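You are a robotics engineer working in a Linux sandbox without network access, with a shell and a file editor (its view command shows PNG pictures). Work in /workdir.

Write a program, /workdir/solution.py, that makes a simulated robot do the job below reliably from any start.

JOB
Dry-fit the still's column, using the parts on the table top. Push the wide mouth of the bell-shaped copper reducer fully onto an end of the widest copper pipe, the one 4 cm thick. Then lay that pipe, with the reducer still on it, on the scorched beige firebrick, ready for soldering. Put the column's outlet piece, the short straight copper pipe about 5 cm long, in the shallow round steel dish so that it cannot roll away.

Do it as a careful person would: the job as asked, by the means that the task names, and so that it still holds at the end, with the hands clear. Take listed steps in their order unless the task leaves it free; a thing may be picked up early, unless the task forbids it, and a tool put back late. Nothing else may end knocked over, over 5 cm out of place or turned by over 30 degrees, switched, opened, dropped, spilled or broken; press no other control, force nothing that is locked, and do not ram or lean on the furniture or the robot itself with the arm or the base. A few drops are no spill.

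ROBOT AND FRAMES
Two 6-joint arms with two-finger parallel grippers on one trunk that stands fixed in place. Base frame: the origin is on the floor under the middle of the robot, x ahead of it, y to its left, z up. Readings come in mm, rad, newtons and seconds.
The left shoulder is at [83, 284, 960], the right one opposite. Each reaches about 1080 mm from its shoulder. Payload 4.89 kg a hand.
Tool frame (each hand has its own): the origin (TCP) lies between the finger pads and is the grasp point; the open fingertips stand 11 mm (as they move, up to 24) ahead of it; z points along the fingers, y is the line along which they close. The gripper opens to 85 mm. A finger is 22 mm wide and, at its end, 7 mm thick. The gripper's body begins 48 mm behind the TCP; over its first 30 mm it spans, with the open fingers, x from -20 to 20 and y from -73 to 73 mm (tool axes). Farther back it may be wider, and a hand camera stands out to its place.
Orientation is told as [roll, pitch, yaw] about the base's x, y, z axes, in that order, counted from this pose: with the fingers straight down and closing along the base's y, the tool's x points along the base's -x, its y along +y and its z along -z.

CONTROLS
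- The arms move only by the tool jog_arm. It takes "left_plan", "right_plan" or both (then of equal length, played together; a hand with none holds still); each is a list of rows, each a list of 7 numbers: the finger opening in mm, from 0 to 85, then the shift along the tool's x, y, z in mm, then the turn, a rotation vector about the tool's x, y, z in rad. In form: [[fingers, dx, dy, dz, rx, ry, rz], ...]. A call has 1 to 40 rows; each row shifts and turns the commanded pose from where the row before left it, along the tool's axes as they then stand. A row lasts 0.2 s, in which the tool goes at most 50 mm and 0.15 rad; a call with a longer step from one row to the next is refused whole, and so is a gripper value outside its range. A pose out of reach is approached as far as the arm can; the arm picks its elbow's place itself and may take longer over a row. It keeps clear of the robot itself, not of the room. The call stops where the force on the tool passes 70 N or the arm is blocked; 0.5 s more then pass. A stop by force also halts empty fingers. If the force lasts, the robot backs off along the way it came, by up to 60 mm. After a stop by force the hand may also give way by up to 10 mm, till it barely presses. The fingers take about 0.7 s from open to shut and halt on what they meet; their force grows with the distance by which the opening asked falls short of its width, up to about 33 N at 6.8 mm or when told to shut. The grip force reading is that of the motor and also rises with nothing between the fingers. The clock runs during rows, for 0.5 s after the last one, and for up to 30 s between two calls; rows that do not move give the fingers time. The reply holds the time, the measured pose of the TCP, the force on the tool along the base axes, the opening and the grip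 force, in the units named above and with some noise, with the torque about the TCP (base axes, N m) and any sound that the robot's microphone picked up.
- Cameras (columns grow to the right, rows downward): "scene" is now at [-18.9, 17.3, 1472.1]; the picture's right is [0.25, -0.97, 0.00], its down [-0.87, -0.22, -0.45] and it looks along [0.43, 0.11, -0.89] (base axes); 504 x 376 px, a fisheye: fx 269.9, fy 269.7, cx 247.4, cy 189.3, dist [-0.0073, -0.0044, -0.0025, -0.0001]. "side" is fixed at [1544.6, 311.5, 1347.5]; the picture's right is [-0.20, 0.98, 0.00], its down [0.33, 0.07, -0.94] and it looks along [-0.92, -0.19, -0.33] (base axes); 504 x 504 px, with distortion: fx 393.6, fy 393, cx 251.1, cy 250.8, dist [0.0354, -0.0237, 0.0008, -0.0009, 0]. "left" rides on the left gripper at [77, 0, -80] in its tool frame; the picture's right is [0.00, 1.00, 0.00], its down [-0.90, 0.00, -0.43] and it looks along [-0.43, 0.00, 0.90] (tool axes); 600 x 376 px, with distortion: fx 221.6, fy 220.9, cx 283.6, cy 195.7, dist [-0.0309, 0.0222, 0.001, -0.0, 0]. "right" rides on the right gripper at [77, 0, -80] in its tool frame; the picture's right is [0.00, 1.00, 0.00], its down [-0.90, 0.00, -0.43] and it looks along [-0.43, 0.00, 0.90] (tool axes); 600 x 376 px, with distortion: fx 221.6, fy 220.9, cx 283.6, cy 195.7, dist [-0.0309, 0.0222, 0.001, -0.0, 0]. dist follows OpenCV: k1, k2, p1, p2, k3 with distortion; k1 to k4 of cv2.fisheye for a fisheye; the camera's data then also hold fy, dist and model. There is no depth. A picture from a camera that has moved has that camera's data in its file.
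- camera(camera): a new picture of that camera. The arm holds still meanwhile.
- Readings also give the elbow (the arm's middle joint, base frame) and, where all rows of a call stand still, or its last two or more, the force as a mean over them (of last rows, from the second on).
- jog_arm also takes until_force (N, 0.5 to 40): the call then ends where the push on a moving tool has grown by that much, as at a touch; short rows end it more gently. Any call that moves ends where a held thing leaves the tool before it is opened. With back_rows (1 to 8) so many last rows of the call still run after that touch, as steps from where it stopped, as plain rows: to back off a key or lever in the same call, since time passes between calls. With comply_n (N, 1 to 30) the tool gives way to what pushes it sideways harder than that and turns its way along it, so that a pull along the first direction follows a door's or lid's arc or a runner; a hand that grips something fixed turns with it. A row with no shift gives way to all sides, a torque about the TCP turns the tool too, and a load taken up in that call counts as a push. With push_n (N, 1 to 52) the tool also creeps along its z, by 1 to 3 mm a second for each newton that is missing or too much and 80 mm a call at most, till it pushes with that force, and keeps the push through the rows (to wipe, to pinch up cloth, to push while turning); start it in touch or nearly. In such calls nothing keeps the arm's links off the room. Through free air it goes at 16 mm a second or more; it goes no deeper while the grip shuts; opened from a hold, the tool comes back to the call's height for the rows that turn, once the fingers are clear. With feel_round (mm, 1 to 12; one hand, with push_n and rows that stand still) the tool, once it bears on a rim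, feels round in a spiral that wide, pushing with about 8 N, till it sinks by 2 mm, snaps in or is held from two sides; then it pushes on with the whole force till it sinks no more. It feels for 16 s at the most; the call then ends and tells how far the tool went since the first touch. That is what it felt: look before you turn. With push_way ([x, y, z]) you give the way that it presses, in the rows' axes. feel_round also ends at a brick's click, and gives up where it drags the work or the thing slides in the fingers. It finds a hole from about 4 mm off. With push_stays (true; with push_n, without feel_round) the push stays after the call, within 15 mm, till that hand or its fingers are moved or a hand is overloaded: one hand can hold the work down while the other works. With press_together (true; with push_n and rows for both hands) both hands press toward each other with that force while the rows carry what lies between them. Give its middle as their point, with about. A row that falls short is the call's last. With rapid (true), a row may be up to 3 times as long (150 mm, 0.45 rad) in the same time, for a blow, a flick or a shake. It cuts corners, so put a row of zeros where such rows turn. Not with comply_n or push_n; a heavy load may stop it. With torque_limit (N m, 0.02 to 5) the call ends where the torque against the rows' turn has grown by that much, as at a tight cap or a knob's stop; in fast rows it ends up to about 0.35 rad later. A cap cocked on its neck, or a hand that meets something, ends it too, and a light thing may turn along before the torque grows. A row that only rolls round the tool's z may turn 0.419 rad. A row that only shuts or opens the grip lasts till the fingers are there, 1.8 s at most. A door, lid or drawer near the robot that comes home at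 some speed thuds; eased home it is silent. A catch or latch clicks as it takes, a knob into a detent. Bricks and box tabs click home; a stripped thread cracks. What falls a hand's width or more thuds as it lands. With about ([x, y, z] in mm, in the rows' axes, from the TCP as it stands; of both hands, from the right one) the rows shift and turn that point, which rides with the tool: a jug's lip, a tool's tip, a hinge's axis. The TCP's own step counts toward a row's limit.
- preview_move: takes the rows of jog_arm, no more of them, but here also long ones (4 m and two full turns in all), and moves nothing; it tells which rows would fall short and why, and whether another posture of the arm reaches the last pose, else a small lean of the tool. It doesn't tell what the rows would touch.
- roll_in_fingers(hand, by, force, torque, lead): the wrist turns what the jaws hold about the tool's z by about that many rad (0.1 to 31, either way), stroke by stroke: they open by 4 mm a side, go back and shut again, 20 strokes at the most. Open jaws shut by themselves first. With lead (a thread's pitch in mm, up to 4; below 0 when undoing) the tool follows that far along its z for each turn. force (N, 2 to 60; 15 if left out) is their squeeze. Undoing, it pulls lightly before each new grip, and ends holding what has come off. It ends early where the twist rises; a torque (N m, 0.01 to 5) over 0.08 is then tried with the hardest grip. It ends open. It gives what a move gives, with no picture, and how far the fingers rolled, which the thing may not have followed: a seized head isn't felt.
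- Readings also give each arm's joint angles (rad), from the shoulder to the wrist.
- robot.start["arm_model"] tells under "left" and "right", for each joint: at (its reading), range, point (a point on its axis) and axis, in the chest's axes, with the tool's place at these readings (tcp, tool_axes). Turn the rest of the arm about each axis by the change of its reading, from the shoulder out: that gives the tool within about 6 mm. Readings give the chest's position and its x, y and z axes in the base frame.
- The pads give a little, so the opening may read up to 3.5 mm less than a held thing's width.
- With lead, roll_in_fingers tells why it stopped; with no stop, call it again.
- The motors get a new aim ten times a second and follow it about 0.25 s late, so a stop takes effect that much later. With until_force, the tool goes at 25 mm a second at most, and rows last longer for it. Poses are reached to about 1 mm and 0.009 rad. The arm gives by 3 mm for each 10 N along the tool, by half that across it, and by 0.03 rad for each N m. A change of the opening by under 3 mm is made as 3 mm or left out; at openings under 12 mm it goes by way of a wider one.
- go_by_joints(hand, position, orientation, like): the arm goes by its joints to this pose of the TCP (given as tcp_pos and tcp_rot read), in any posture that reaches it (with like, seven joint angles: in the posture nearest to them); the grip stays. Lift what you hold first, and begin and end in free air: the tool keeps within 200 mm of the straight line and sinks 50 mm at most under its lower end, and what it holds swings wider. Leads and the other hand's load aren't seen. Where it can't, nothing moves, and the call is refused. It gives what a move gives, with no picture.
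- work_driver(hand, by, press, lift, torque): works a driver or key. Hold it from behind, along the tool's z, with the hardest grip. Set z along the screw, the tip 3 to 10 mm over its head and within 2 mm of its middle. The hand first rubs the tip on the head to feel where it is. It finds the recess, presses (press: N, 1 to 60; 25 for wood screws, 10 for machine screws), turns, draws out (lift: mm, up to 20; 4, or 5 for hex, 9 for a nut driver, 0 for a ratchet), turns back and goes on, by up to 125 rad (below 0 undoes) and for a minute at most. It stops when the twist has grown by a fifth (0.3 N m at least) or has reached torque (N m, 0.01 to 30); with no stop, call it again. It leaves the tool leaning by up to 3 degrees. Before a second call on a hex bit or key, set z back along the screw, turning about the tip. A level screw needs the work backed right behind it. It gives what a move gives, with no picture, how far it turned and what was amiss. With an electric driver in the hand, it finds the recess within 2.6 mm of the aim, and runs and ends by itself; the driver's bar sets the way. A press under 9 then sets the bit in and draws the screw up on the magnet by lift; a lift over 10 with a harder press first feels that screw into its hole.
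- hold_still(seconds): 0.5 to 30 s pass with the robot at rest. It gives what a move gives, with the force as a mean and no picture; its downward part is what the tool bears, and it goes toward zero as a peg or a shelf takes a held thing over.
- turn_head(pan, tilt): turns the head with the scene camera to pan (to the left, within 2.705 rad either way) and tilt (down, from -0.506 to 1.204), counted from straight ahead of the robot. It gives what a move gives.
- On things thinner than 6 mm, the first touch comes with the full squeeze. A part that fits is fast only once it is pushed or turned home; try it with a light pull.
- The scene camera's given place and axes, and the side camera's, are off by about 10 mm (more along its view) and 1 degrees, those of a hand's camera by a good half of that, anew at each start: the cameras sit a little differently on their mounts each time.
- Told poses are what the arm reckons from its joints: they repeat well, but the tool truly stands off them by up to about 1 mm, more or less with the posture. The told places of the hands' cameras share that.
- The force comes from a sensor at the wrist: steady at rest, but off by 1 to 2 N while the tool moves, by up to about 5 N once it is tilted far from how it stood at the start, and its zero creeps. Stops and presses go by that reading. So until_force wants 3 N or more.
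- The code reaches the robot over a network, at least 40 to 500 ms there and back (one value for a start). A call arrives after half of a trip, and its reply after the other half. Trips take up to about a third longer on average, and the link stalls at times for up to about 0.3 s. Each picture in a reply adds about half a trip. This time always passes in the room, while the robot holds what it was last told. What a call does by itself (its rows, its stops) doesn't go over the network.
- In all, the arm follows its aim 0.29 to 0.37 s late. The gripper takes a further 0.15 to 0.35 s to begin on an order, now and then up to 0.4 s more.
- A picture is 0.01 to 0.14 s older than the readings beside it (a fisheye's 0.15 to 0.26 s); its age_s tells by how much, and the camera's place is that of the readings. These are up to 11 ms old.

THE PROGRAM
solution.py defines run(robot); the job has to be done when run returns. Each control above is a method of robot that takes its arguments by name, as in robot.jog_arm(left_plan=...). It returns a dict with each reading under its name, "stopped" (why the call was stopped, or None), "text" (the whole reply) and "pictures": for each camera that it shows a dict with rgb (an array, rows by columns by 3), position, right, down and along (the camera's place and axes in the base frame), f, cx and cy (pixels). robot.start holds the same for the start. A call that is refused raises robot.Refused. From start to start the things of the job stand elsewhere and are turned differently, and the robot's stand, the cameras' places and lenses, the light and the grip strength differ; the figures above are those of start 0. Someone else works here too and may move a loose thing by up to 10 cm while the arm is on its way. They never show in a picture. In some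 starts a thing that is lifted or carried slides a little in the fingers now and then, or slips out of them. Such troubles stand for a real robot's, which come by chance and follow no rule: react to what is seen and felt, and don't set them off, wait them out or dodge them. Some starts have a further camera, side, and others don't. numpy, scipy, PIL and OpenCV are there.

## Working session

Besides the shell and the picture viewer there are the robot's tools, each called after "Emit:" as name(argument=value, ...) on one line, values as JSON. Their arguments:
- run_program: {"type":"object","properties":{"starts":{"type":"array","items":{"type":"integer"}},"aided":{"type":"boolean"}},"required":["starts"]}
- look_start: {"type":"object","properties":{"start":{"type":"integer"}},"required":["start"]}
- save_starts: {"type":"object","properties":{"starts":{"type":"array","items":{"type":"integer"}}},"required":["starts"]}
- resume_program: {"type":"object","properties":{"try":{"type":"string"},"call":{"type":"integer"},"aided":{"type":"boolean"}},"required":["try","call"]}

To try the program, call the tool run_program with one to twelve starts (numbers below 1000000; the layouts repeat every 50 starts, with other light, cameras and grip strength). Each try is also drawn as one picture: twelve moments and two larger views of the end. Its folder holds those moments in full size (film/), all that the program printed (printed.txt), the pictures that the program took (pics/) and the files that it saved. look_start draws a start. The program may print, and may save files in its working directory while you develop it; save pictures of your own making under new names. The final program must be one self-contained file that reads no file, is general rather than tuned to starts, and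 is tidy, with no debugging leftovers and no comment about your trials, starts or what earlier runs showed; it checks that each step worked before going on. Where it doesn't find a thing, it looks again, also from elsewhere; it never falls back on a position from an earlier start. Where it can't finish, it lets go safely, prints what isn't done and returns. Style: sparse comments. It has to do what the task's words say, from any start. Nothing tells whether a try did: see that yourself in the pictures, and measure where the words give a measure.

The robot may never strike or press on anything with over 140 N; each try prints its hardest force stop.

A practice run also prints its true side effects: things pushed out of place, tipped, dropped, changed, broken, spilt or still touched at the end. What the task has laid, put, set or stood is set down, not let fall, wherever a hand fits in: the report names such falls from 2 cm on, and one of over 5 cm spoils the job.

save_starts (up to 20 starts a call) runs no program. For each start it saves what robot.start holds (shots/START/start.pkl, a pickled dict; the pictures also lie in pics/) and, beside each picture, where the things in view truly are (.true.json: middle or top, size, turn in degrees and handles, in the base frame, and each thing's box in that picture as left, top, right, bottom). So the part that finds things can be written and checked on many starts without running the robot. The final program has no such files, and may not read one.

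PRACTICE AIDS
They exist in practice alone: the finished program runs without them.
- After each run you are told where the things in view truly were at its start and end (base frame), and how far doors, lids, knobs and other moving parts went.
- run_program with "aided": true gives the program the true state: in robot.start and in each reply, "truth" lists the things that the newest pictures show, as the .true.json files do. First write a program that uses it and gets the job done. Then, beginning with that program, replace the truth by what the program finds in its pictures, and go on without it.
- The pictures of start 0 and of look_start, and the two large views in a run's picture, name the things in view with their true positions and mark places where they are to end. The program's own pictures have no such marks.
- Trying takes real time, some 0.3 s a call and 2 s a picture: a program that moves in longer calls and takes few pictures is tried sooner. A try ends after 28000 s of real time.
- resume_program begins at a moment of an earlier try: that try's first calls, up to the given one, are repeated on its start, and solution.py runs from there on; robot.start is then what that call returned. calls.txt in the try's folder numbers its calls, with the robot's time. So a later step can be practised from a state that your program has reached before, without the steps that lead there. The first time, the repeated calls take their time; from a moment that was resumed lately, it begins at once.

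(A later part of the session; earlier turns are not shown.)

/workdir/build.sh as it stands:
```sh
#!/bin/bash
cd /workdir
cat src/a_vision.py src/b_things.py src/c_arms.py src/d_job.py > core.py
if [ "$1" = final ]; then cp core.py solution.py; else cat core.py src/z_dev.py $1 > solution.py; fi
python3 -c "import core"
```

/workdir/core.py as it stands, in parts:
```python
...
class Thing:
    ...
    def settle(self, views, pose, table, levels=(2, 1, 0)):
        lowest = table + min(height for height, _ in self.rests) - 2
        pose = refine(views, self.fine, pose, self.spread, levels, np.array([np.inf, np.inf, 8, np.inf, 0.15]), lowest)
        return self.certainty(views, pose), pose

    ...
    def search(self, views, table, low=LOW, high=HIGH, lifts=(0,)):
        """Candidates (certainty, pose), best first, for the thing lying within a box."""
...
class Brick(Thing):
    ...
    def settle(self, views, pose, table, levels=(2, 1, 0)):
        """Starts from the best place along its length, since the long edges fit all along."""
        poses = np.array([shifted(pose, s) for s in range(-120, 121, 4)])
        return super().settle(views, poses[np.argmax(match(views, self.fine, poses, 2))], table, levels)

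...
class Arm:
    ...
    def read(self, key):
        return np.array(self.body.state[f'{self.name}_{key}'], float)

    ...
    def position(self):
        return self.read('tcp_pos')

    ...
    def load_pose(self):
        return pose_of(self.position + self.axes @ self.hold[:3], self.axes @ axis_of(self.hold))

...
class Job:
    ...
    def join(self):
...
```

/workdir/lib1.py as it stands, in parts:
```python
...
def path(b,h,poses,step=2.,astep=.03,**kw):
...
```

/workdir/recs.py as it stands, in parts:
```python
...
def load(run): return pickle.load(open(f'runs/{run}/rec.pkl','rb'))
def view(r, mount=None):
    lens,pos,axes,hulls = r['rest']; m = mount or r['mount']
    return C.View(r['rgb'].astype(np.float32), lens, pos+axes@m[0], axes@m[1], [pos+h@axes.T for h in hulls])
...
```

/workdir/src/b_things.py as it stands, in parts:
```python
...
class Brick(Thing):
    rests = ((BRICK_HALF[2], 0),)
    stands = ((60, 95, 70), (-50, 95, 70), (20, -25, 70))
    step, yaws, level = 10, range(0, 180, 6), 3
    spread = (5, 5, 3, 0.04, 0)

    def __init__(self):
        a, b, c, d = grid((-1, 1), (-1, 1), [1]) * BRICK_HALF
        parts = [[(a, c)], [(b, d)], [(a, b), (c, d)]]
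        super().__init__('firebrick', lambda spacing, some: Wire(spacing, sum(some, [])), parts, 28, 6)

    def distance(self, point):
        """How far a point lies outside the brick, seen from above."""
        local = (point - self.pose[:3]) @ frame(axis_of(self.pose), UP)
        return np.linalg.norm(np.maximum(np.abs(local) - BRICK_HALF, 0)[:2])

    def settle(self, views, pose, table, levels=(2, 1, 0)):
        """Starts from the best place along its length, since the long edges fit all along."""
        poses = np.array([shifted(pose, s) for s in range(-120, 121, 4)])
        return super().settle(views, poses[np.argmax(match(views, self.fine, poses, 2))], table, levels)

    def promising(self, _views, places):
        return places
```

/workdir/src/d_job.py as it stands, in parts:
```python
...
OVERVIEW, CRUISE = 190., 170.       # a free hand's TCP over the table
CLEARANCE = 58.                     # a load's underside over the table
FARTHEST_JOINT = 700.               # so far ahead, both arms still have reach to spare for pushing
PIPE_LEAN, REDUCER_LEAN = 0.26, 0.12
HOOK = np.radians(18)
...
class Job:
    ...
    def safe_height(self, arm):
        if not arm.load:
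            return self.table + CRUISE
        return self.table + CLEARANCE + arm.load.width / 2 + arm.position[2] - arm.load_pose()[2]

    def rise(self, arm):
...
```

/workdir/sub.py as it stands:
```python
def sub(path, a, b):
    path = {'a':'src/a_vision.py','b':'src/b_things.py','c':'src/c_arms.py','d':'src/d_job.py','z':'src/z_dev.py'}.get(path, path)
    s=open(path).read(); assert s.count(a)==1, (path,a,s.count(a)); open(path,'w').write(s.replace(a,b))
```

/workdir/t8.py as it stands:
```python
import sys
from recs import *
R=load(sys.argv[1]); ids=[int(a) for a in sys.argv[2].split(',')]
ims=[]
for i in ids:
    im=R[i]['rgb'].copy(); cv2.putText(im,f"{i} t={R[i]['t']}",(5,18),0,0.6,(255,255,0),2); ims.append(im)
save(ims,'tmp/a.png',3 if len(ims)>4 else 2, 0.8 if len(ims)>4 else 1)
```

```bash
cd /workdir && awk '$1>=211 && $1<300' runs/035_start159/log.txt | cut -c1-175
```

```text
 211.2    56 press -> None 4 [698.0, 8.2, 984.1] F [-2.9, 3.3, -0.3] T [-0.18, 0.04, -0.1]
 216.4    56 press -> None 5 [698.8, 1.6, 984.1] F [2.5, 1.3, 0.9] T [-0.19, -0.04, 0.05]
 216.4    56 depth -> 10.22 
 219.1    56 press -> None 8 [698.9, -7.4, 983.8] F [3.4, 1.6, 0.1] T [-0.17, 0.06, 0.09]
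 219.1    56 depth -> 19.22 
 219.1    56 hook_on [700.94, -3.86, 978.42] [0.0, 1.0, 0.08] 1 -> True 
 221.6    56 press -> None 10 [700.3, -16.0, 982.7] F [2.0, 7.4, -0.1] T [-0.24, -0.01, 0.11]
 221.6    56 depth -> 27.87 
 224.1    56 press -> None 16 [701.6, -19.3, 982.2] F [0.0, 14.3, 1.9] T [-0.19, -0.06, 0.02]
 224.1    56 depth -> 31.17 
 226.6    56 heard: snap
 226.6    56 press -> None 23 [701.8, -22.5, 982.9] F [0.0, 20.0, 2.6] T [-0.08, -0.05, -0.01]
 226.6    56 depth -> 34.28 
 229.6    56 rest left -> [1.5, -2.6, -0.5] Ty -0.055
 231.7    56 rest left -> [1.6, -4.8, 0.4] Ty -0.106
 232.9    56 push_home [700.94, -3.86, 978.42] [0.0, 1.0, 0.08] [0.2, 1.1, -0.2] [-0.22, 0.01, 0.0] -> True 
 235.9    56 join -> None 
 235.9    56   shot 48 right [699.8, -143.8, 980.5]
 235.9    57 see_load right -> True [16.9, 0.0, 13.4, 180.0, 11.3]
 244.5    57   shot 49 right [696.5, -318.9, 974.6]
 244.5    57 see_load right -> True [16.9, 0.1, 12.9, 180.0, 10.8]
 248.8    57   shot 50 right [696.3, -429.4, 975.0]
 248.8    57 see_load right -> True [16.9, -0.1, 14.2, 180.0, 10.9]
 254.0    57   shot 51 right [576.6, -360.3, 974.3]
 254.0    57 see_load right -> True [16.9, 0.1, 13.5, 180.1, 10.8]
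 254.0    57 settle firebrick 0.09 [599.4, -504.0, 906.0, 91.6, 0.0] [0.13, 0.05, 0.3, 0.06] red 0.00
 254.0    58 search -> ((0.30,[608.9, -503.2, 903.0, 68.8, 0.0]),(0.15,[482.6, -368.9, 905.2, 90.4, 0.0])) firebrick
 258.7    58   shot 52 right [542.0, -412.8, 973.3]
 258.7    58 see_load right -> True [16.9, -0.1, 13.0, 180.0, 11.1]
 263.1    58   shot 53 right [503.2, -514.8, 973.2]
 263.1    58 see_load right -> True [16.9, -0.1, 12.5, 180.1, 10.3]
 267.8    58   shot 54 right [639.5, -493.8, 973.1]
 267.8    58 see_load right -> True [16.9, -0.4, 11.7, 179.5, 10.6]
 267.8    59 settle firebrick 0.45 [610.6, -502.9, 903.7, 68.8, 0.0] [0.48, 0.51, 0.51, 0.41] red 0.00
 267.8    59 locate right firebrick -> None [610.6, -502.9, 903.7, 68.8, 0.0]
 272.2    59 rest right -> [0.0, 0.6, -5.5] Ty 0.113
 274.2    59 stop stopped in row 7 (right hand): the force on the tool changed by as muc
 274.2    59 feel_to right [616.5, -486.9, 933.2] 3.50 -> True [616.1, -486.4, 957.1] F [0.1, 0.7, -4.6]
 275.3    59 rest right -> [-0.4, 0.8, -4.2] Ty 0.066
 277.3    59 rest right -> [-0.3, 0.6, -0.1] Ty 0.106
 281.2    59 set_down right [611.7, -500.1, 940.3, 68.8, 0.0] -> None 
 282.5    59   shot 55 right [538.9, -520.2, 1081.6]
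 284.7    59   shot 56 right [710.6, -377.0, 1081.9]
 286.1    59   shot 57 right [629.3, -454.0, 1061.9]
 286.1    59 settle pipe with the reducer 0.38 [610.5, -501.5, 941.6, 68.6, 0.5] [0.4, 0.36, 0.37, 0.45] red 0.13
 286.1    59 locate right pipe with the reducer -> None [610.5, -501.5, 941.6, 68.6, 0.5]
 286.1    59 lay_column -> None 
 294.4    59   shot 58 left [821.5, 253.4, 983.2]
 295.6    59   shot 59 left [896.3, 252.3, 982.1]
 296.6    59   shot 60 left [865.8, 241.6, 972.3]
 296.6    59 settle short pipe 0.31 [863.8, 230.9, 898.6, 86.3, 1.1] [0.4, 0.44, 0.5, 0.25] red 0.13
 296.6    59 locate left short pipe -> None [863.8, 230.9, 898.6, 86.3, 1.1]
 298.5    59   shot 61 left [863.4, 230.7, 962.6]
 298.5    59 still_there left short pipe -> True 
```

View /workdir/runs/035_start159/film.png

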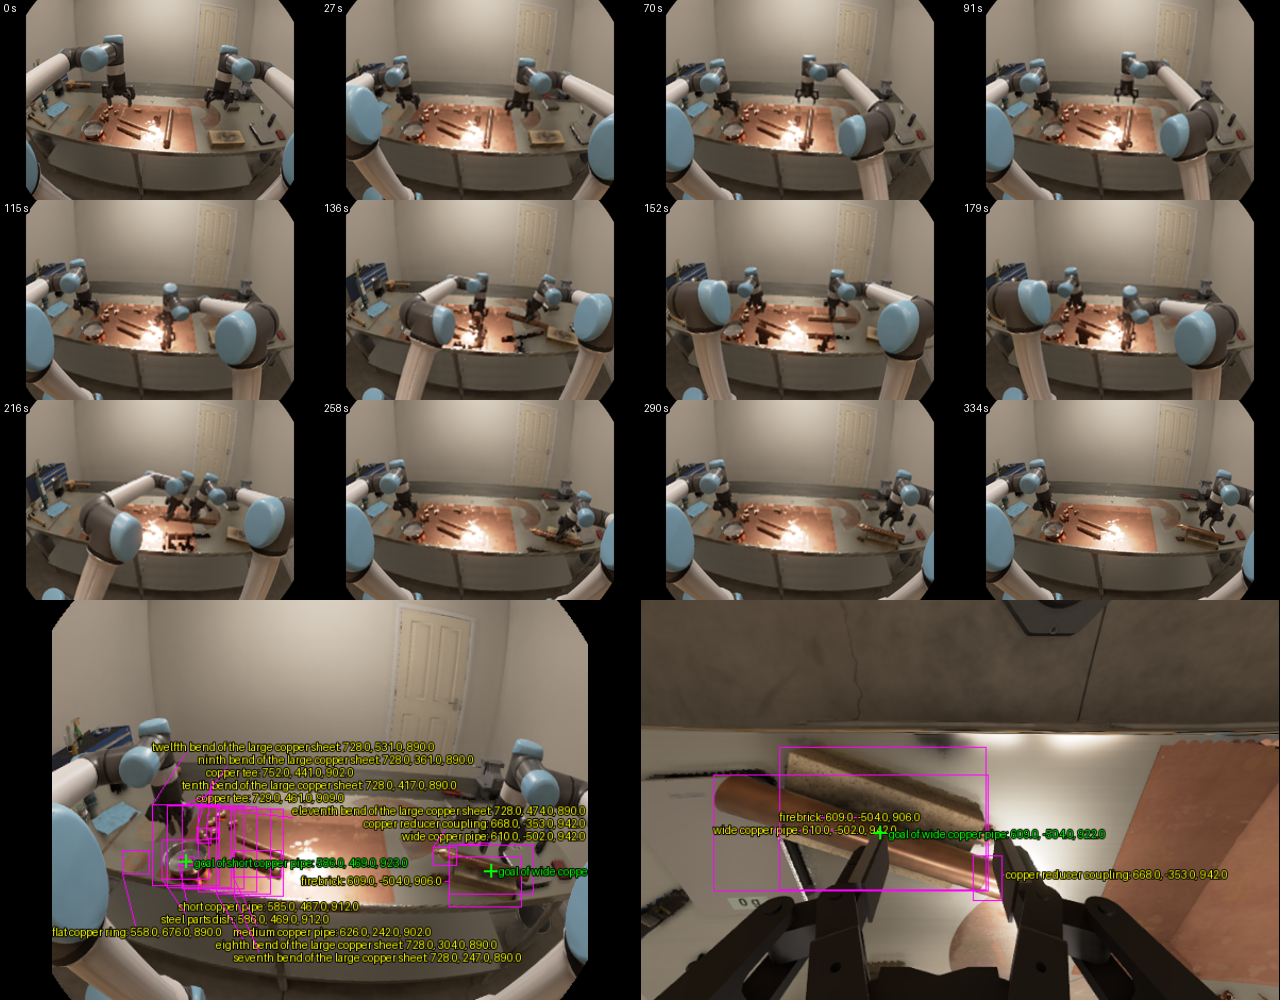

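```bash
cd /workdir; cat tmp/inj.py; python3 - <<'EOF'
p='src/d_job.py'; s=open(p).read()
def rep(a,b):
    global s
    assert s.count(a)==1,a
    s=s.replace(a,b)
rep("""CLEARANCE = 58.                     # a load's underside over the table
""","""CLEARANCE = 58.                     # a load's underside over the table
SAG = 42.                           # more for the long pipe, whose end sinks if it slides in the fingers
""")
rep("""        return self.table + CLEARANCE + arm.load.width / 2 + arm.position[2] - arm.load_pose()[2]
""","""        underside = self.table + CLEARANCE + SAG * arm.load.heavy
        return underside + arm.load.width / 2 + arm.position[2] - arm.load_pose()[2]
""")
open(p,'w').write(s)
p='src/b_things.py'; s=open(p).read()
rep("stands = ((60, 95, 70), (-50, 95, 70), (20, -25, 70))","stands = ((60, 95, 110), (-50, 95, 110), (20, -25, 110))")
open(p,'w').write(s)
EOF
```

```text
# ---- fault injection (dev only): lets a load go in mid-carry, once per thing
_jog = Body.jog
FAULT = {}
def _inj(self, plans, **options):
    if not FAULT:
        rng = np.random.default_rng(int(abs(sum(self.robot.start['left_joint angles']) + 3 * sum(self.robot.start['right_joint angles'])) * 1e4))
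        FAULT.update({'reducer': rng.uniform(30, 400), 'pipe with the reducer': rng.uniform(20, 520), 'short pipe': rng.uniform(30, 450)})
        say('faults', FAULT)
    for arm, rows in plans.items():
        if arm.load and not options and FAULT.get(arm.load.name, -1) > 0:
            name = arm.load.name
            for i, row in enumerate(rows):
                FAULT[name] -= np.linalg.norm(row[:3])
                if FAULT[name] <= 0:
                    plan = [[float(v) for v in (0, *r)] for r in rows[:i + 1]][-40:]
                    self.robot.jog_arm(**{f'{arm.name}_plan': plan})
                    r = self.robot.jog_arm(**{f'{arm.name}_plan': [[arm.load.width + 25, 0, 0, 0, 0, 0, 0]] * 5})
                    say('TROUBLE injected', name, r[f'{arm.name}_tcp_pos'])
                    return _jog(self, {arm: [STILL]})
    return _jog(self, plans, **options)
Body.jog = _inj
```

```bash
cd /workdir && sed "s/FAULT.update({.*/FAULT.update({'wide pipe': rng.uniform(100, 330), 'pipe with the reducer': rng.uniform(50, 600)})/" tmp/inj.py > tmp/inj7.py && ./build.sh tmp/inj7.py && grep -n "FAULT.update" solution.py
```

```text
1417:        FAULT.update({'wide pipe': rng.uniform(100, 330), 'pipe with the reducer': rng.uniform(50, 600)})
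```

Emit:
run_program(starts=[151,153,160,163])

```text
start 151: the program ran to its end; ended at 480 s after 241 calls; force stops 0; side effects: none; picture: runs/036_start151/film.png
truly, at the start (base frame, mm): wide copper pipe middle [703.0, -63.0, 911.0], turned -94.0 degrees; firebrick top [600.0, -430.0, 922.0], turned 90.0 degrees; short copper pipe middle [864.0, 180.0, 898.0], turned -5.0 degrees; steel parts dish middle [575.0, 410.0, 912.0], turned 91.0 degrees; copper tee middle [727.0, 413.0, 909.0], turned -40.0 degrees; medium copper pipe middle [626.0, 192.0, 901.0], turned -23.0 degrees; tenth bend of the large copper sheet middle [728.0, 368.0, 890.0], turned to -0.0 degrees (shut 0.0, open 45.0); ninth bend of the large copper sheet middle [728.0, 311.0, 890.0], turned to -0.0 degrees (shut 0.0, open 45.0); copper tee middle [752.0, 392.0, 902.0], turned -35.0 degrees; eleventh bend of the large copper sheet middle [728.0, 424.0, 890.0], turned to -0.0 degrees (shut 0.0, open 45.0); eighth bend of the large copper sheet middle [728.0, 254.0, 890.0], turned to -0.0 degrees (shut 0.0, open 45.0); twelfth bend of the large copper sheet middle [728.0, 481.0, 890.0], turned to -0.0 degrees (shut 0.0, open 45.0); seventh bend of the large copper sheet middle [728.0, 197.0, 890.0], turned to 0.0 degrees (shut 0.0, open 45.0); 29 cm thin copper pipe middle [688.0, 154.0, 898.0], turned -22.0 degrees; shallow copper elbow middle [818.0, 333.0, 900.0], turned -158.0 degrees; right-angle copper elbow middle [819.0, 419.0, 900.0], turned 28.0 degrees
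truly, at the end (base frame, mm): wide copper pipe middle [599.0, -426.0, 942.0], turned -89.0 degrees; firebrick top [600.0, -430.0, 922.0], turned 90.0 degrees; short copper pipe middle [575.0, 409.0, 912.0], turned -5.0 degrees; steel parts dish middle [575.0, 410.0, 912.0], turned 91.0 degrees; firebrick middle [600.0, -430.0, 906.0], turned 90.0 degrees; copper reducer coupling middle [599.0, -266.0, 942.0], turned 0.0 degrees; copper tee middle [727.0, 413.0, 909.0], turned -40.0 degrees; eleventh bend of the large copper sheet middle [728.0, 424.0, 890.0], turned to 0.0 degrees (shut 0.0, open 45.0); twelfth bend of the large copper sheet middle [728.0, 481.0, 890.0], turned to -0.0 degrees (shut 0.0, open 45.0); flat copper ring middle [558.0, 626.0, 890.0], turned 90.0 degrees; tenth bend of the large copper sheet middle [728.0, 368.0, 890.0], turned to -0.0 degrees (shut 0.0, open 45.0); copper tee middle [752.0, 392.0, 902.0], turned -35.0 degrees; ninth bend of the large copper sheet middle [728.0, 311.0, 890.0], turned to -0.0 degrees (shut 0.0, open 45.0); medium copper pipe middle [626.0, 192.0, 901.0], turned -23.0 degrees; eighth bend of the large copper sheet middle [728.0, 254.0, 890.0], turned to -0.0 degrees (shut 0.0, open 45.0); right-angle copper elbow middle [819.0, 419.0, 900.0], turned 28.0 degrees
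truly, parts that move: tenth bend of the large copper sheet turns from 0 (shut) to 45 (open) degrees: -0 at the start, -0 to -0 on the way, -0 at the end; ninth bend of the large copper sheet turns from 0 (shut) to 45 (open) degrees: -0 at the start, -0 to -0 on the way, -0 at the end; eleventh bend of the large copper sheet turns from 0 (shut) to 45 (open) degrees: -0 at the start, -0 to -0 on the way, 0 at the end; eighth bend of the large copper sheet turns from 0 (shut) to 45 (open) degrees: -0 at the start, -0 to -0 on the way, -0 at the end; twelfth bend of the large copper sheet turns from 0 (shut) to 45 (open) degrees: -0 at the start, -0 to -0 on the way, -0 at the end; seventh bend of the large copper sheet turns from 0 (shut) to 45 (open) degrees: 0 at the start, 0 to 0 on the way, 0 at the end; sixth bend of the large copper sheet turns from 0 (shut) to 45 (open) degrees: 0 at the start, 0 to 0 on the way, 0 at the end; fifth bend of the large copper sheet turns from 0 (shut) to 45 (open) degrees: -0 at the start, -0 to -0 on the way, -0 at the end
TROUBLE 116.0 locate the wide pipe slipped out of the fingers
TROUBLE 199.5 join the wide pipe slipped out of the fingers
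TROUBLE 319.3 locate the pipe with the reducer slipped out of the fingers
Done.

start 153: the program ran to its end; ended at 339 s after 225 calls; force stops 0; side effects: none; picture: runs/036_start153/film.png
truly, at the start (base frame, mm): wide copper pipe middle [703.0, 37.0, 911.0], turned -94.0 degrees; firebrick top [600.0, -330.0, 922.0], turned 90.0 degrees; short copper pipe middle [864.0, 280.0, 898.0], turned -5.0 degrees; steel parts dish middle [586.0, 514.0, 912.0], turned -17.0 degrees; medium copper pipe middle [626.0, 292.0, 901.0], turned -23.0 degrees; 29 cm thin copper pipe middle [688.0, 254.0, 898.0], turned -22.0 degrees; ninth bend of the large copper sheet middle [728.0, 411.0, 890.0], turned to -0.0 degrees (shut 0.0, open 45.0); eighth bend of the large copper sheet middle [728.0, 354.0, 890.0], turned to -0.0 degrees (shut 0.0, open 45.0); tenth bend of the large copper sheet middle [728.0, 468.0, 890.0], turned to -0.0 degrees (shut 0.0, open 45.0); copper tee middle [727.0, 513.0, 909.0], turned -40.0 degrees; seventh bend of the large copper sheet middle [728.0, 297.0, 890.0], turned to 0.0 degrees (shut 0.0, open 45.0); copper tee middle [752.0, 492.0, 902.0], turned -35.0 degrees; eleventh bend of the large copper sheet middle [728.0, 524.0, 890.0], turned to -0.0 degrees (shut 0.0, open 45.0); first bend of the large copper sheet middle [728.0, -100.0, 890.0], turned to -0.0 degrees (shut 0.0, open 45.0); large copper sheet middle [728.0, 241.0, 890.0], turned 90.0 degrees; second bend of the large copper sheet middle [728.0, -43.0, 890.0], turned to -0.0 degrees (shut 0.0, open 45.0)
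truly, at the end (base frame, mm): wide copper pipe middle [600.0, -326.0, 942.0], turned -91.0 degrees; firebrick top [600.0, -330.0, 922.0], turned 90.0 degrees; short copper pipe middle [588.0, 514.0, 912.0], turned -4.0 degrees; steel parts dish middle [586.0, 514.0, 912.0], turned -17.0 degrees; firebrick middle [600.0, -330.0, 906.0], turned 90.0 degrees; medium copper pipe middle [626.0, 292.0, 902.0], turned -23.0 degrees; ninth bend of the large copper sheet middle [728.0, 411.0, 890.0], turned to 0.0 degrees (shut 0.0, open 45.0); tenth bend of the large copper sheet middle [728.0, 467.0, 890.0], turned to -0.0 degrees (shut 0.0, open 45.0); copper tee middle [729.0, 511.0, 909.0], turned -39.0 degrees; eighth bend of the large copper sheet middle [728.0, 354.0, 890.0], turned to -0.0 degrees (shut 0.0, open 45.0); copper tee middle [752.0, 492.0, 902.0], turned -35.0 degrees; eleventh bend of the large copper sheet middle [728.0, 524.0, 890.0], turned to -0.0 degrees (shut 0.0, open 45.0); 29 cm thin copper pipe middle [688.0, 254.0, 899.0], turned -22.0 degrees; copper reducer coupling middle [600.0, -166.0, 942.0], turned 0.0 degrees; seventh bend of the large copper sheet middle [728.0, 297.0, 890.0], turned to 0.0 degrees (shut 0.0, open 45.0); twelfth bend of the large copper sheet middle [728.0, 581.0, 890.0], turned to -0.0 degrees (shut 0.0, open 45.0)
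truly, parts that move: ninth bend of the large copper sheet turns from 0 (shut) to 45 (open) degrees: -0 at the start, -0 to -0 on the way, 0 at the end; eighth bend of the large copper sheet turns from 0 (shut) to 45 (open) degrees: -0 at the start, -0 to -0 on the way, -0 at the end; tenth bend of the large copper sheet turns from 0 (shut) to 45 (open) degrees: -0 at the start, -0 to -0 on the way, -0 at the end; seventh bend of the large copper sheet turns from 0 (shut) to 45 (open) degrees: 0 at the start, 0 to 0 on the way, 0 at the end; eleventh bend of the large copper sheet turns from 0 (shut) to 45 (open) degrees: -0 at the start, -0 to -0 on the way, -0 at the end; first bend of the large copper sheet turns from 0 (shut) to 45 (open) degrees: -0 at the start, -0 to -0 on the way, -0 at the end; second bend of the large copper sheet turns from 0 (shut) to 45 (open) degrees: -0 at the start, -0 to -0 on the way, -0 at the end; fifth bend of the large copper sheet turns from 0 (shut) to 45 (open) degrees: -0 at the start, -0 to -0 on the way, -0 at the end
TROUBLE 106.8 locate the wide pipe slipped out of the fingers
TROUBLE 229.4 locate the pipe with the reducer slipped out of the fingers
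Done.

start 160: the program ran to its end; ended at 334 s after 224 calls; force stops 0; side effects: none; picture: runs/036_start160/film.png
truly, at the start (base frame, mm): wide copper pipe middle [653.0, -13.0, 911.0], turned -94.0 degrees; firebrick top [550.0, -380.0, 922.0], turned 90.0 degrees; short copper pipe middle [814.0, 230.0, 898.0], turned -5.0 degrees; steel parts dish middle [535.0, 473.0, 912.0], turned 74.0 degrees; copper tee middle [677.0, 463.0, 909.0], turned -40.0 degrees; ninth bend of the large copper sheet middle [678.0, 361.0, 890.0], turned to -0.0 degrees (shut 0.0, open 45.0); copper tee middle [702.0, 442.0, 902.0], turned -35.0 degrees; tenth bend of the large copper sheet middle [678.0, 418.0, 890.0], turned to -0.0 degrees (shut 0.0, open 45.0); eighth bend of the large copper sheet middle [678.0, 304.0, 890.0], turned to -0.0 degrees (shut 0.0, open 45.0); eleventh bend of the large copper sheet middle [678.0, 474.0, 890.0], turned to -0.0 degrees (shut 0.0, open 45.0); medium copper pipe middle [576.0, 242.0, 901.0], turned -23.0 degrees; shallow copper elbow middle [768.0, 383.0, 900.0], turned -158.0 degrees; seventh bend of the large copper sheet middle [678.0, 247.0, 890.0], turned to 0.0 degrees (shut 0.0, open 45.0); right-angle copper elbow middle [769.0, 469.0, 900.0], turned 28.0 degrees; twelfth bend of the large copper sheet middle [678.0, 531.0, 890.0], turned to -0.0 degrees (shut 0.0, open 45.0); 29 cm thin copper pipe middle [638.0, 204.0, 898.0], turned -22.0 degrees
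truly, at the end (base frame, mm): wide copper pipe middle [550.0, -377.0, 942.0], turned -180.0 degrees; firebrick top [550.0, -380.0, 922.0], turned 90.0 degrees; short copper pipe middle [535.0, 473.0, 912.0], turned -3.0 degrees; steel parts dish middle [535.0, 473.0, 912.0], turned 74.0 degrees; firebrick middle [550.0, -380.0, 906.0], turned 90.0 degrees; copper tee middle [679.0, 461.0, 909.0], turned -39.0 degrees; tenth bend of the large copper sheet middle [678.0, 417.0, 890.0], turned to -0.0 degrees (shut 0.0, open 45.0); copper tee middle [702.0, 441.0, 902.0], turned -35.0 degrees; eleventh bend of the large copper sheet middle [678.0, 474.0, 890.0], turned to -0.0 degrees (shut 0.0, open 45.0); ninth bend of the large copper sheet middle [678.0, 361.0, 890.0], turned to 0.0 degrees (shut 0.0, open 45.0); copper reducer coupling middle [549.0, -216.0, 942.0], turned 0.0 degrees; twelfth bend of the large copper sheet middle [678.0, 531.0, 890.0], turned to -0.0 degrees (shut 0.0, open 45.0); medium copper pipe middle [576.0, 242.0, 902.0], turned -23.0 degrees; eighth bend of the large copper sheet middle [678.0, 304.0, 890.0], turned to -0.0 degrees (shut 0.0, open 45.0); right-angle copper elbow middle [769.0, 469.0, 900.0], turned 28.0 degrees; shallow copper elbow middle [768.0, 382.0, 900.0], turned -158.0 degrees
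truly, parts that move: ninth bend of the large copper sheet turns from 0 (shut) to 45 (open) degrees: -0 at the start, -0 to -0 on the way, 0 at the end; tenth bend of the large copper sheet turns from 0 (shut) to 45 (open) degrees: -0 at the start, -0 to -0 on the way, -0 at the end; eighth bend of the large copper sheet turns from 0 (shut) to 45 (open) degrees: -0 at the start, -0 to -0 on the way, -0 at the end; eleventh bend of the large copper sheet turns from 0 (shut) to 45 (open) degrees: -0 at the start, -0 to -0 on the way, -0 at the end; seventh bend of the large copper sheet turns from 0 (shut) to 45 (open) degrees: 0 at the start, 0 to 0 on the way, 0 at the end; twelfth bend of the large copper sheet turns from 0 (shut) to 45 (open) degrees: -0 at the start, -0 to -0 on the way, -0 at the end; sixth bend of the large copper sheet turns from 0 (shut) to 45 (open) degrees: 0 at the start, 0 to 0 on the way, 0 at the end; fifth bend of the large copper sheet turns from 0 (shut) to 45 (open) degrees: -0 at the start, -0 to -0 on the way, -0 at the end
TROUBLE 102.7 locate the wide pipe slipped out of the fingers
TROUBLE 221.5 locate the pipe with the reducer slipped out of the fingers
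Done.

start 163: the program ran to its end; ended at 2495 s after 1321 calls; force stops 0; side effects: column pipe on the floor; reducer on the floor; picture: runs/036_start163/film.png
truly, at the start (base frame, mm): wide copper pipe middle [703.0, -63.0, 911.0], turned -94.0 degrees; firebrick top [600.0, -430.0, 922.0], turned 90.0 degrees; short copper pipe middle [864.0, 180.0, 898.0], turned -5.0 degrees; steel parts dish middle [569.0, 435.0, 912.0], turned 88.0 degrees; medium copper pipe middle [626.0, 192.0, 901.0], turned -23.0 degrees; ninth bend of the large copper sheet middle [728.0, 311.0, 890.0], turned to -0.0 degrees (shut 0.0, open 45.0); eighth bend of the large copper sheet middle [728.0, 254.0, 890.0], turned to -0.0 degrees (shut 0.0, open 45.0); tenth bend of the large copper sheet middle [728.0, 368.0, 890.0], turned to -0.0 degrees (shut 0.0, open 45.0); copper tee middle [727.0, 413.0, 909.0], turned -40.0 degrees; copper tee middle [752.0, 392.0, 902.0], turned -35.0 degrees; 29 cm thin copper pipe middle [688.0, 154.0, 898.0], turned -22.0 degrees; seventh bend of the large copper sheet middle [728.0, 197.0, 890.0], turned to 0.0 degrees (shut 0.0, open 45.0); eleventh bend of the large copper sheet middle [728.0, 424.0, 890.0], turned to -0.0 degrees (shut 0.0, open 45.0); first bend of the large copper sheet middle [728.0, -200.0, 890.0], turned to -0.0 degrees (shut 0.0, open 45.0); second bend of the large copper sheet middle [728.0, -143.0, 890.0], turned to -0.0 degrees (shut 0.0, open 45.0); large copper sheet middle [728.0, 141.0, 890.0], turned 90.0 degrees
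truly, at the end (base frame, mm): wide copper pipe middle [104.0, -717.0, 21.0], turned -35.0 degrees; firebrick top [600.0, -430.0, 922.0], turned 90.0 degrees; short copper pipe middle [568.0, 434.0, 912.0], turned -8.0 degrees; steel parts dish middle [569.0, 435.0, 912.0], turned 88.0 degrees; firebrick middle [600.0, -430.0, 906.0], turned 90.0 degrees; copper tee middle [727.0, 413.0, 909.0], turned -40.0 degrees; eleventh bend of the large copper sheet middle [728.0, 424.0, 890.0], turned to -0.0 degrees (shut 0.0, open 45.0); twelfth bend of the large copper sheet middle [728.0, 481.0, 890.0], turned to -0.0 degrees (shut 0.0, open 45.0); flat copper ring middle [558.0, 626.0, 890.0], turned 90.0 degrees; tenth bend of the large copper sheet middle [728.0, 368.0, 890.0], turned to -0.0 degrees (shut 0.0, open 45.0); copper tee middle [752.0, 392.0, 902.0], turned -35.0 degrees; ninth bend of the large copper sheet middle [728.0, 311.0, 890.0], turned to -0.0 degrees (shut 0.0, open 45.0); medium copper pipe middle [626.0, 192.0, 901.0], turned -23.0 degrees; eighth bend of the large copper sheet middle [728.0, 254.0, 890.0], turned to -0.0 degrees (shut 0.0, open 45.0); right-angle copper elbow middle [819.0, 419.0, 900.0], turned 28.0 degrees; shallow copper elbow middle [818.0, 333.0, 900.0], turned -158.0 degrees
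truly, parts that move: ninth bend of the large copper sheet turns from 0 (shut) to 45 (open) degrees: -0 at the start, -0 to -0 on the way, -0 at the end; eighth bend of the large copper sheet turns from 0 (shut) to 45 (open) degrees: -0 at the start, -0 to -0 on the way, -0 at the end; tenth bend of the large copper sheet turns from 0 (shut) to 45 (open) degrees: -0 at the start, -0 to -0 on the way, -0 at the end; seventh bend of the large copper sheet turns from 0 (shut) to 45 (open) degrees: 0 at the start, 0 to 0 on the way, 0 at the end; eleventh bend of the large copper sheet turns from 0 (shut) to 45 (open) degrees: -0 at the start, -0 to -0 on the way, -0 at the end; first bend of the large copper sheet turns from 0 (shut) to 45 (open) degrees: -0 at the start, -0 to -0 on the way, -0 at the end; second bend of the large copper sheet turns from 0 (shut) to 45 (open) degrees: -0 at the start, -0 to -0 on the way, -0 at the end; sixth bend of the large copper sheet turns from 0 (shut) to 45 (open) degrees: 0 at the start, 0 to 0 on the way, 0 at the end
TROUBLE 107.7 locate the wide pipe slipped out of the fingers
TROUBLE 251.5 set_down the pipe with the reducer slipped out of the fingers
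TROUBLE 567.9 locate the pipe with the reducer was not found
TROUBLE 780.6 locate the pipe with the reducer was not found
TROUBLE 1032.5 locate the pipe with the reducer was not found
TROUBLE 1310.3 locate the pipe with the reducer was not found
TROUBLE 1616.0 locate the pipe with the reducer was not found
TROUBLE 1897.0 locate the pipe with the reducer was not found
TROUBLE 2175.7 locate the pipe with the reducer was not found
TROUBLE 2422.8 locate the pipe with the reducer was not found
Not done: lay the pipe with the reducer on the firebrick (the pipe with the reducer was not found).
```

```bash
cd /workdir; grep -h "injected\|settle fireb" runs/036_*/log.txt | cut -c1-150; awk '$1>238 && $1<268' runs/036_start163/log.txt | cut -c1-150; n=$(awk '$1>251 && /  shot/{print $4; exit}' runs/036_start163/log.txt); python3 t8.py 036_start163 $((n-1)),$n,$((n+1)),$((n+2))
```

```text
 106.8    47 TROUBLE injected wide pipe [703.2, -254.7, 1016.6]
 312.4    60 TROUBLE injected pipe with the reducer [698.6, -241.4, 1014.8]
 376.4    65 settle firebrick 0.44 [599.8, -428.6, 903.8, 90.1, 0.0] [0.45, 0.48, 0.44, 0.43] red 0.00
  99.8    50 TROUBLE injected wide pipe [711.2, -141.3, 1015.3]
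 223.2    58 TROUBLE injected pipe with the reducer [599.8, -323.7, 1013.3]
 269.5    63 settle firebrick 0.46 [599.7, -329.5, 903.6, 90.0, 0.0] [0.5, 0.56, 0.42, 0.49] red 0.00
  95.5    53 TROUBLE injected wide pipe [650.2, -233.3, 1015.3]
 215.7    60 TROUBLE injected pipe with the reducer [648.8, -229.1, 1013.9]
 263.9    66 settle firebrick 0.39 [548.5, -378.4, 902.9, 90.2, 0.0] [0.42, 0.5, 0.35, 0.43] red 0.00
  99.0    48 TROUBLE injected wide pipe [700.6, -284.5, 1016.4]
 245.4    56 settle firebrick 0.42 [595.9, -437.8, 911.2, 90.0, 0.0] [0.49, 0.48, 0.6, 0.36] red 0.00
 245.4    56 TROUBLE injected pipe with the reducer [586.2, -416.9, 1014.8]
 238.9    55   shot 43 right [695.0, -370.9, 1014.6]
 238.9    55 see_load right -> True [12.6, -0.0, 0.9, -180.0, 14.7]
 242.0    55   shot 44 right [694.7, -481.0, 1014.1]
 242.0    56 see_load right -> True [12.6, -0.0, 0.9, -180.0, 14.8]
 245.4    56   shot 45 right [576.2, -410.5, 1015.6]
 245.4    56 see_load right -> True [12.6, -0.0, 0.9, -180.0, 14.8]
 245.4    56 settle firebrick 0.42 [595.9, -437.8, 911.2, 90.0, 0.0] [0.49, 0.48, 0.6, 0.36] red 0.00
 245.4    56 locate right firebrick -> None [595.9, -437.8, 911.2, 90.0, 0.0]
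 245.4    56 TROUBLE injected pipe with the reducer [586.2, -416.9, 1014.8]
 251.5    56 TROUBLE in set_down the pipe with the reducer slipped out of the fingers
 256.0    56   shot 46 right [495.9, -488.5, 1059.3]
 258.3    56   shot 47 right [497.1, -308.4, 1058.8]
 260.7    56   shot 48 right [675.6, -309.4, 1060.2]
 263.1    56   shot 49 right [676.9, -488.9, 1060.1]
 263.1    60 search -> ((0.42,[586.2, -429.3, 942.1, 90.0, 0.3]),(0.18,[554.4, -483.0, 934.4, -90.0, -0.6])) pipe with the reducer
```

View /workdir/tmp/a.png

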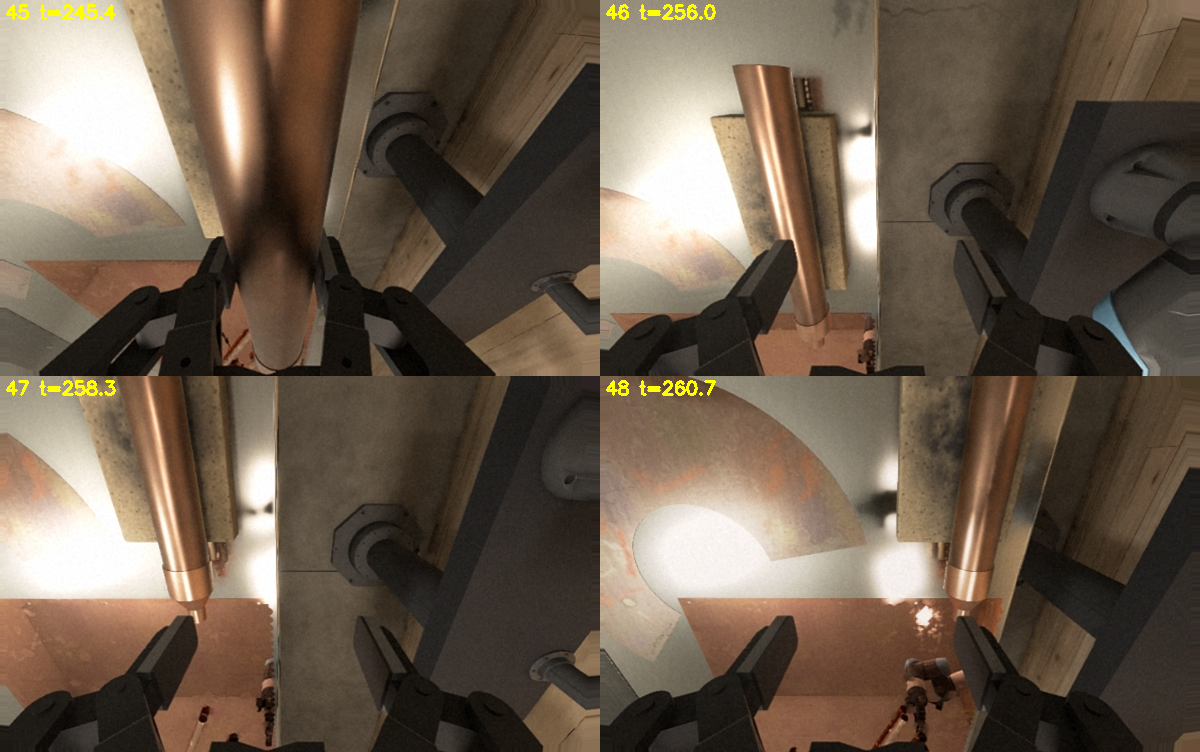

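```bash
cd /workdir && awk '$1>262 && $1<345' runs/036_start163/log.txt | cut -c1-170; n=$(awk '$1>264 && /  shot/{print $4; exit}' runs/036_start163/log.txt); python3 t8.py 036_start163 $n,$((n+1)),$((n+2)),$((n+3)),$((n+4)),$((n+5))
```

```text
 263.1    56   shot 49 right [676.9, -488.9, 1060.1]
 263.1    60 search -> ((0.42,[586.2, -429.3, 942.1, 90.0, 0.3]),(0.18,[554.4, -483.0, 934.4, -90.0, -0.6])) pipe with the reducer
 269.1    60   shot 50 right [646.2, -474.2, 1081.4]
 271.6    60   shot 51 right [536.3, -279.3, 1083.9]
 273.5    60   shot 52 right [586.3, -379.1, 1062.2]
 273.5    61 settle pipe with the reducer 0.44 [586.4, -429.7, 940.4, 90.0, 0.7] [0.45, 0.45, 0.43, 0.45] red 0.13
 273.5    61 locate right pipe with the reducer -> None [586.4, -429.7, 940.4, 90.0, 0.7]
 279.6    61 feel_to right [586.53, -309.74, 945.73] 5 -> False [587.2, -309.7, 945.8] F [0.1, 0.9, 1.2]
 290.2    61 swing_clear right pipe with the reducer -> None 
 292.1    61   shot 53 right [623.7, -465.3, 1080.2]
 294.6    61   shot 54 right [476.6, -295.6, 1080.7]
 296.6    61   shot 55 right [546.7, -384.7, 1060.4]
 296.6    61 settle pipe with the reducer 0.44 [556.2, -432.0, 941.0, 101.2, 0.5] [0.47, 0.51, 0.41, 0.44] red 0.13
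 296.6    61 locate right pipe with the reducer -> None [556.2, -432.0, 941.0, 101.2, 0.5]
 302.7    61 feel_to right [532.82, -314.27, 946.03] 5 -> False [532.6, -314.1, 945.9] F [0.3, 1.1, 1.4]
 311.7    61 heard: thud
 313.4    61 heard: thud
 313.4    61 swing_clear right pipe with the reducer -> None 
 315.3    61   shot 56 right [489.5, -506.5, 1080.9]
 317.9    61   shot 57 right [515.7, -282.6, 1079.9]
 319.8    61   shot 58 right [507.5, -395.3, 1061.7]
 319.8    62 settle pipe with the reducer 0.04 [532.9, -446.3, 940.5, 109.9, -1.7] [0.07, 0.06, 0.0, 0.09] red 0.10
 319.8    64 search -> ((0.30,[522.7, -493.8, 917.5, -89.9, 8.0]),(0.20,[523.2, -395.9, 908.1, -90.6, -6.7])) pipe with the reducer
 324.9    64   shot 59 right [463.2, -578.8, 1062.0]
 328.3    64   shot 60 right [572.5, -384.2, 1058.8]
 331.1    64   shot 61 right [523.2, -482.7, 1040.6]
 331.1    65 settle pipe with the reducer 0.13 [522.4, -502.4, 908.0, -88.7, 9.9] [0.24, 0.4, 0.1, 0.02] red 0.07
 331.1    67 search -> ((0.20,[521.7, -470.4, 908.0, -90.5, -7.2]),(0.19,[519.3, -575.2, 908.0, -91.1, 6.1])) pipe with the reducer
 335.7    67   shot 62 right [580.1, -555.9, 1045.6]
 340.4    67   shot 63 right [472.8, -359.8, 1045.6]
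 342.4    67   shot 64 right [521.1, -460.5, 1026.6]
 342.4    67 settle pipe with the reducer 0.13 [521.2, -454.9, 908.0, -90.4, -8.4] [0.27, 0.38, -0.0, 0.16] red 0.07
 342.4    70 search -> ((0.16,[699.7, -333.6, 912.1, -0.9, 2.8]),(0.14,[480.3, -487.8, 908.0, -88.9, -0.6])) pipe with the reducer
```

View /workdir/tmp/a.png

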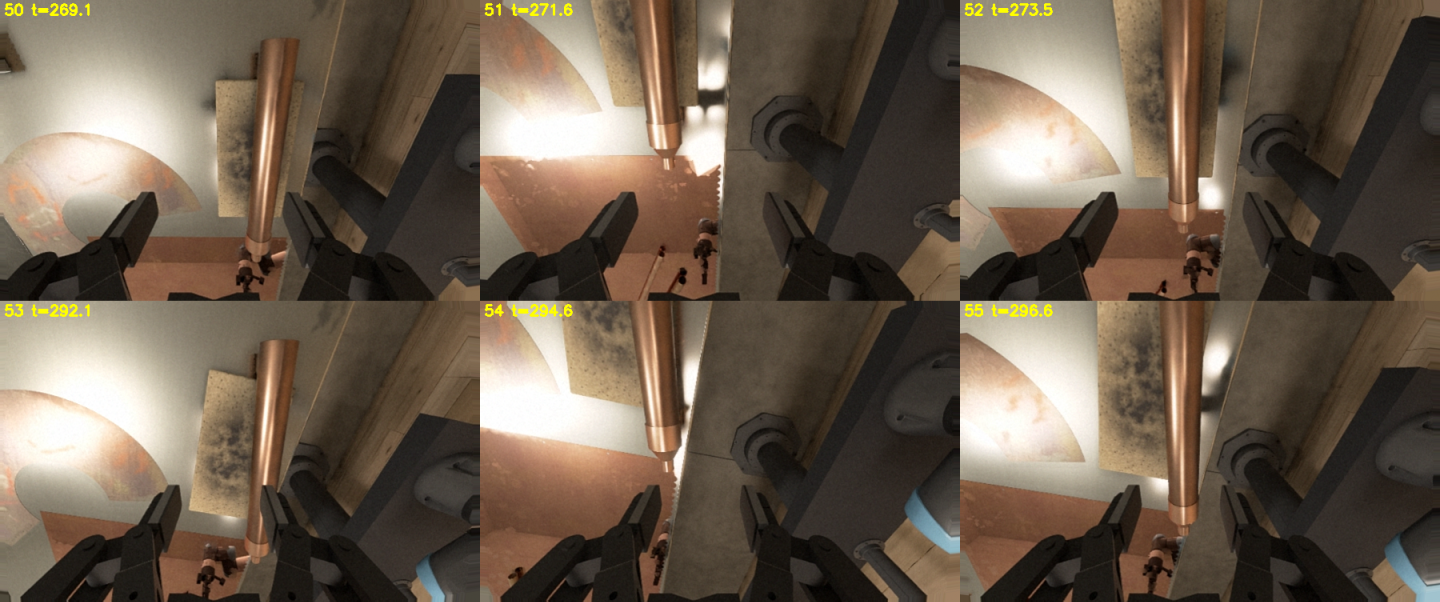

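```bash
cd /workdir; cat > tmp/brick2.py <<'EOF'
import sys,re,glob; sys.path.insert(0,'/workdir')
from recs import *
import core
TR={'151':(600,-430),'153':(600,-330),'160':(550,-380),'163':(600,-430)}
for d in sorted(glob.glob('/workdir/runs/036_*')):
    L=open(d+'/log.txt').read().split('\n')
    i=[k for k,l in enumerate(L) if 'settle fireb' in l][-1]
    ids=[int(l.split()[3]) for l in L[:i] if '  shot' in l][-3:]
    s=[l for l in L if 'search' in l and 'firebrick' in l][0]
    g=np.array(eval(re.search(r'\[[^\]]*\]',s)[0])); g[3:]=np.radians(g[3:])
    R=load(d.split('/')[-1]); views=[view(R[k]) for k in ids]
    print(d[-3:],'guess',g)
    for name,sp,z in (('free',(5,5,3,.04,0),None),('z1',(5,5,1,.04,0),None),('z0 905',(5,5,0,.04,0),905),('z0 907',(5,5,0,.04,0),907)):
        b=core.Brick(); b.spread=sp; out=[]
        for k in range(8):
            gg=g+np.r_[np.random.randn(2)*2,0,0,0]
            if z: gg[2]=z
            c,p=b.settle(views,gg,891); out.append(f'{c:.2f}({p[0]-TR[d[-3:]][0]:.0f},{p[1]-TR[d[-3:]][1]:.0f},{p[2]:.0f})')
        print('  ',name,' '.join(out))
EOF
python3 tmp/brick2.py
```

```text
151 guess [ 601.4  -429.1   905.1     1.57    0.  ]
   free 0.42(0,1,905) 0.42(0,1,905) 0.42(0,1,905) 0.41(0,1,905) 0.42(0,1,905) 0.42(0,1,905) 0.42(0,1,905) 0.42(0,1,905)
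   z1 0.42(0,1,905) 0.42(0,1,905) 0.42(0,1,905) 0.42(0,1,905) 0.42(0,1,905) 0.42(0,1,905) 0.42(0,1,905) 0.42(0,1,905)
   z0 905 0.41(0,1,905) 0.41(0,1,905) 0.41(0,1,905) 0.41(0,1,905) 0.41(0,1,905) 0.41(0,1,905) 0.41(0,1,905) 0.41(0,1,905)
   z0 907 0.18(3,-1,907) 0.18(3,-1,907) 0.18(3,-1,907) 0.18(3,-1,907) 0.18(3,-1,907) 0.18(3,-1,907) 0.18(3,-1,907) 0.18(3,-1,907)
153 guess [ 600.6  -330.1   903.8     1.57    0.  ]
   free 0.33(-2,0,905) 0.33(-2,0,905) 0.33(-2,0,905) 0.33(-2,0,905) 0.33(-2,0,905) 0.33(-2,0,905) 0.33(-2,0,905) 0.33(-2,0,905)
   z1 0.33(-2,0,905) 0.33(-2,0,905) 0.33(-2,0,905) 0.33(-2,0,905) 0.33(-2,0,905) 0.33(-2,0,905) 0.33(-2,0,905) 0.33(-1,0,905)
   z0 905 0.33(-2,0,905) 0.33(-2,0,905) 0.33(-2,0,905) 0.33(-2,0,905) 0.33(-2,0,905) 0.33(-2,0,905) 0.33(-2,0,905) 0.33(-2,0,905)
   z0 907 0.25(-3,-3,907) 0.25(-3,-3,907) 0.25(-3,-3,907) 0.25(-3,-3,907) 0.25(-3,-3,907) 0.25(-3,-3,907) 0.25(-3,-3,907) 0.25(-3,-3,907)
160 guess [ 549.8  -377.8   904.2     1.57    0.  ]
   free 0.35(-6,-5,913) 0.35(-6,-5,913) 0.35(-6,-5,913) 0.35(-6,-5,913) 0.35(-6,-5,913) 0.35(-6,-5,913) 0.35(-6,-5,913) 0.35(-6,-5,913)
   z1 0.25(-2,1,905) 0.25(-2,1,905) 0.21(-14,1,905) 0.23(-12,-1,907) 0.26(-2,1,905) 0.25(-2,1,905) 0.26(-2,1,905) 0.26(-2,1,905)
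   z0 905 0.26(-2,1,905) 0.26(-2,1,905) 0.26(-2,1,905) 0.26(-2,1,905) 0.26(-2,1,905) 0.26(-2,1,905) 0.26(-2,1,905) 0.26(-2,1,905)
   z0 907 0.23(-12,-1,907) 0.23(-12,-1,907) 0.23(-12,-1,907) 0.23(-12,-1,907) 0.23(-12,-1,907) 0.23(-12,-1,907) 0.23(-12,-1,907) 0.23(-12,-1,907)
163 guess [ 600.3  -430.6   905.1     1.57    0.  ]
   free 0.43(-4,-8,911) 0.43(-4,-8,911) 0.43(-4,-8,911) 0.43(-4,-8,911) 0.42(-4,-8,911) 0.43(-4,-8,911) 0.43(-4,-8,911) 0.43(-4,-8,911)
   z1 0.45(0,-0,904) 0.45(0,-0,904) 0.45(0,-0,904) 0.45(0,-0,904) 0.45(0,-0,904) 0.45(0,-0,904) 0.45(0,-0,904) 0.23(-11,-0,905)
   z0 905 0.31(1,-1,905) 0.31(1,-0,905) 0.31(1,-1,905) 0.31(1,-1,905) 0.32(1,-1,905) 0.31(1,-1,905) 0.31(1,-1,905) 0.32(1,-1,905)
   z0 907 0.22(-9,-3,907) 0.22(-9,-3,907) 0.22(-9,-3,907) 0.22(-9,-3,907) 0.22(-9,-3,907) 0.22(-9,-3,907) 0.22(-9,-3,907) 0.22(-9,-3,907)
```

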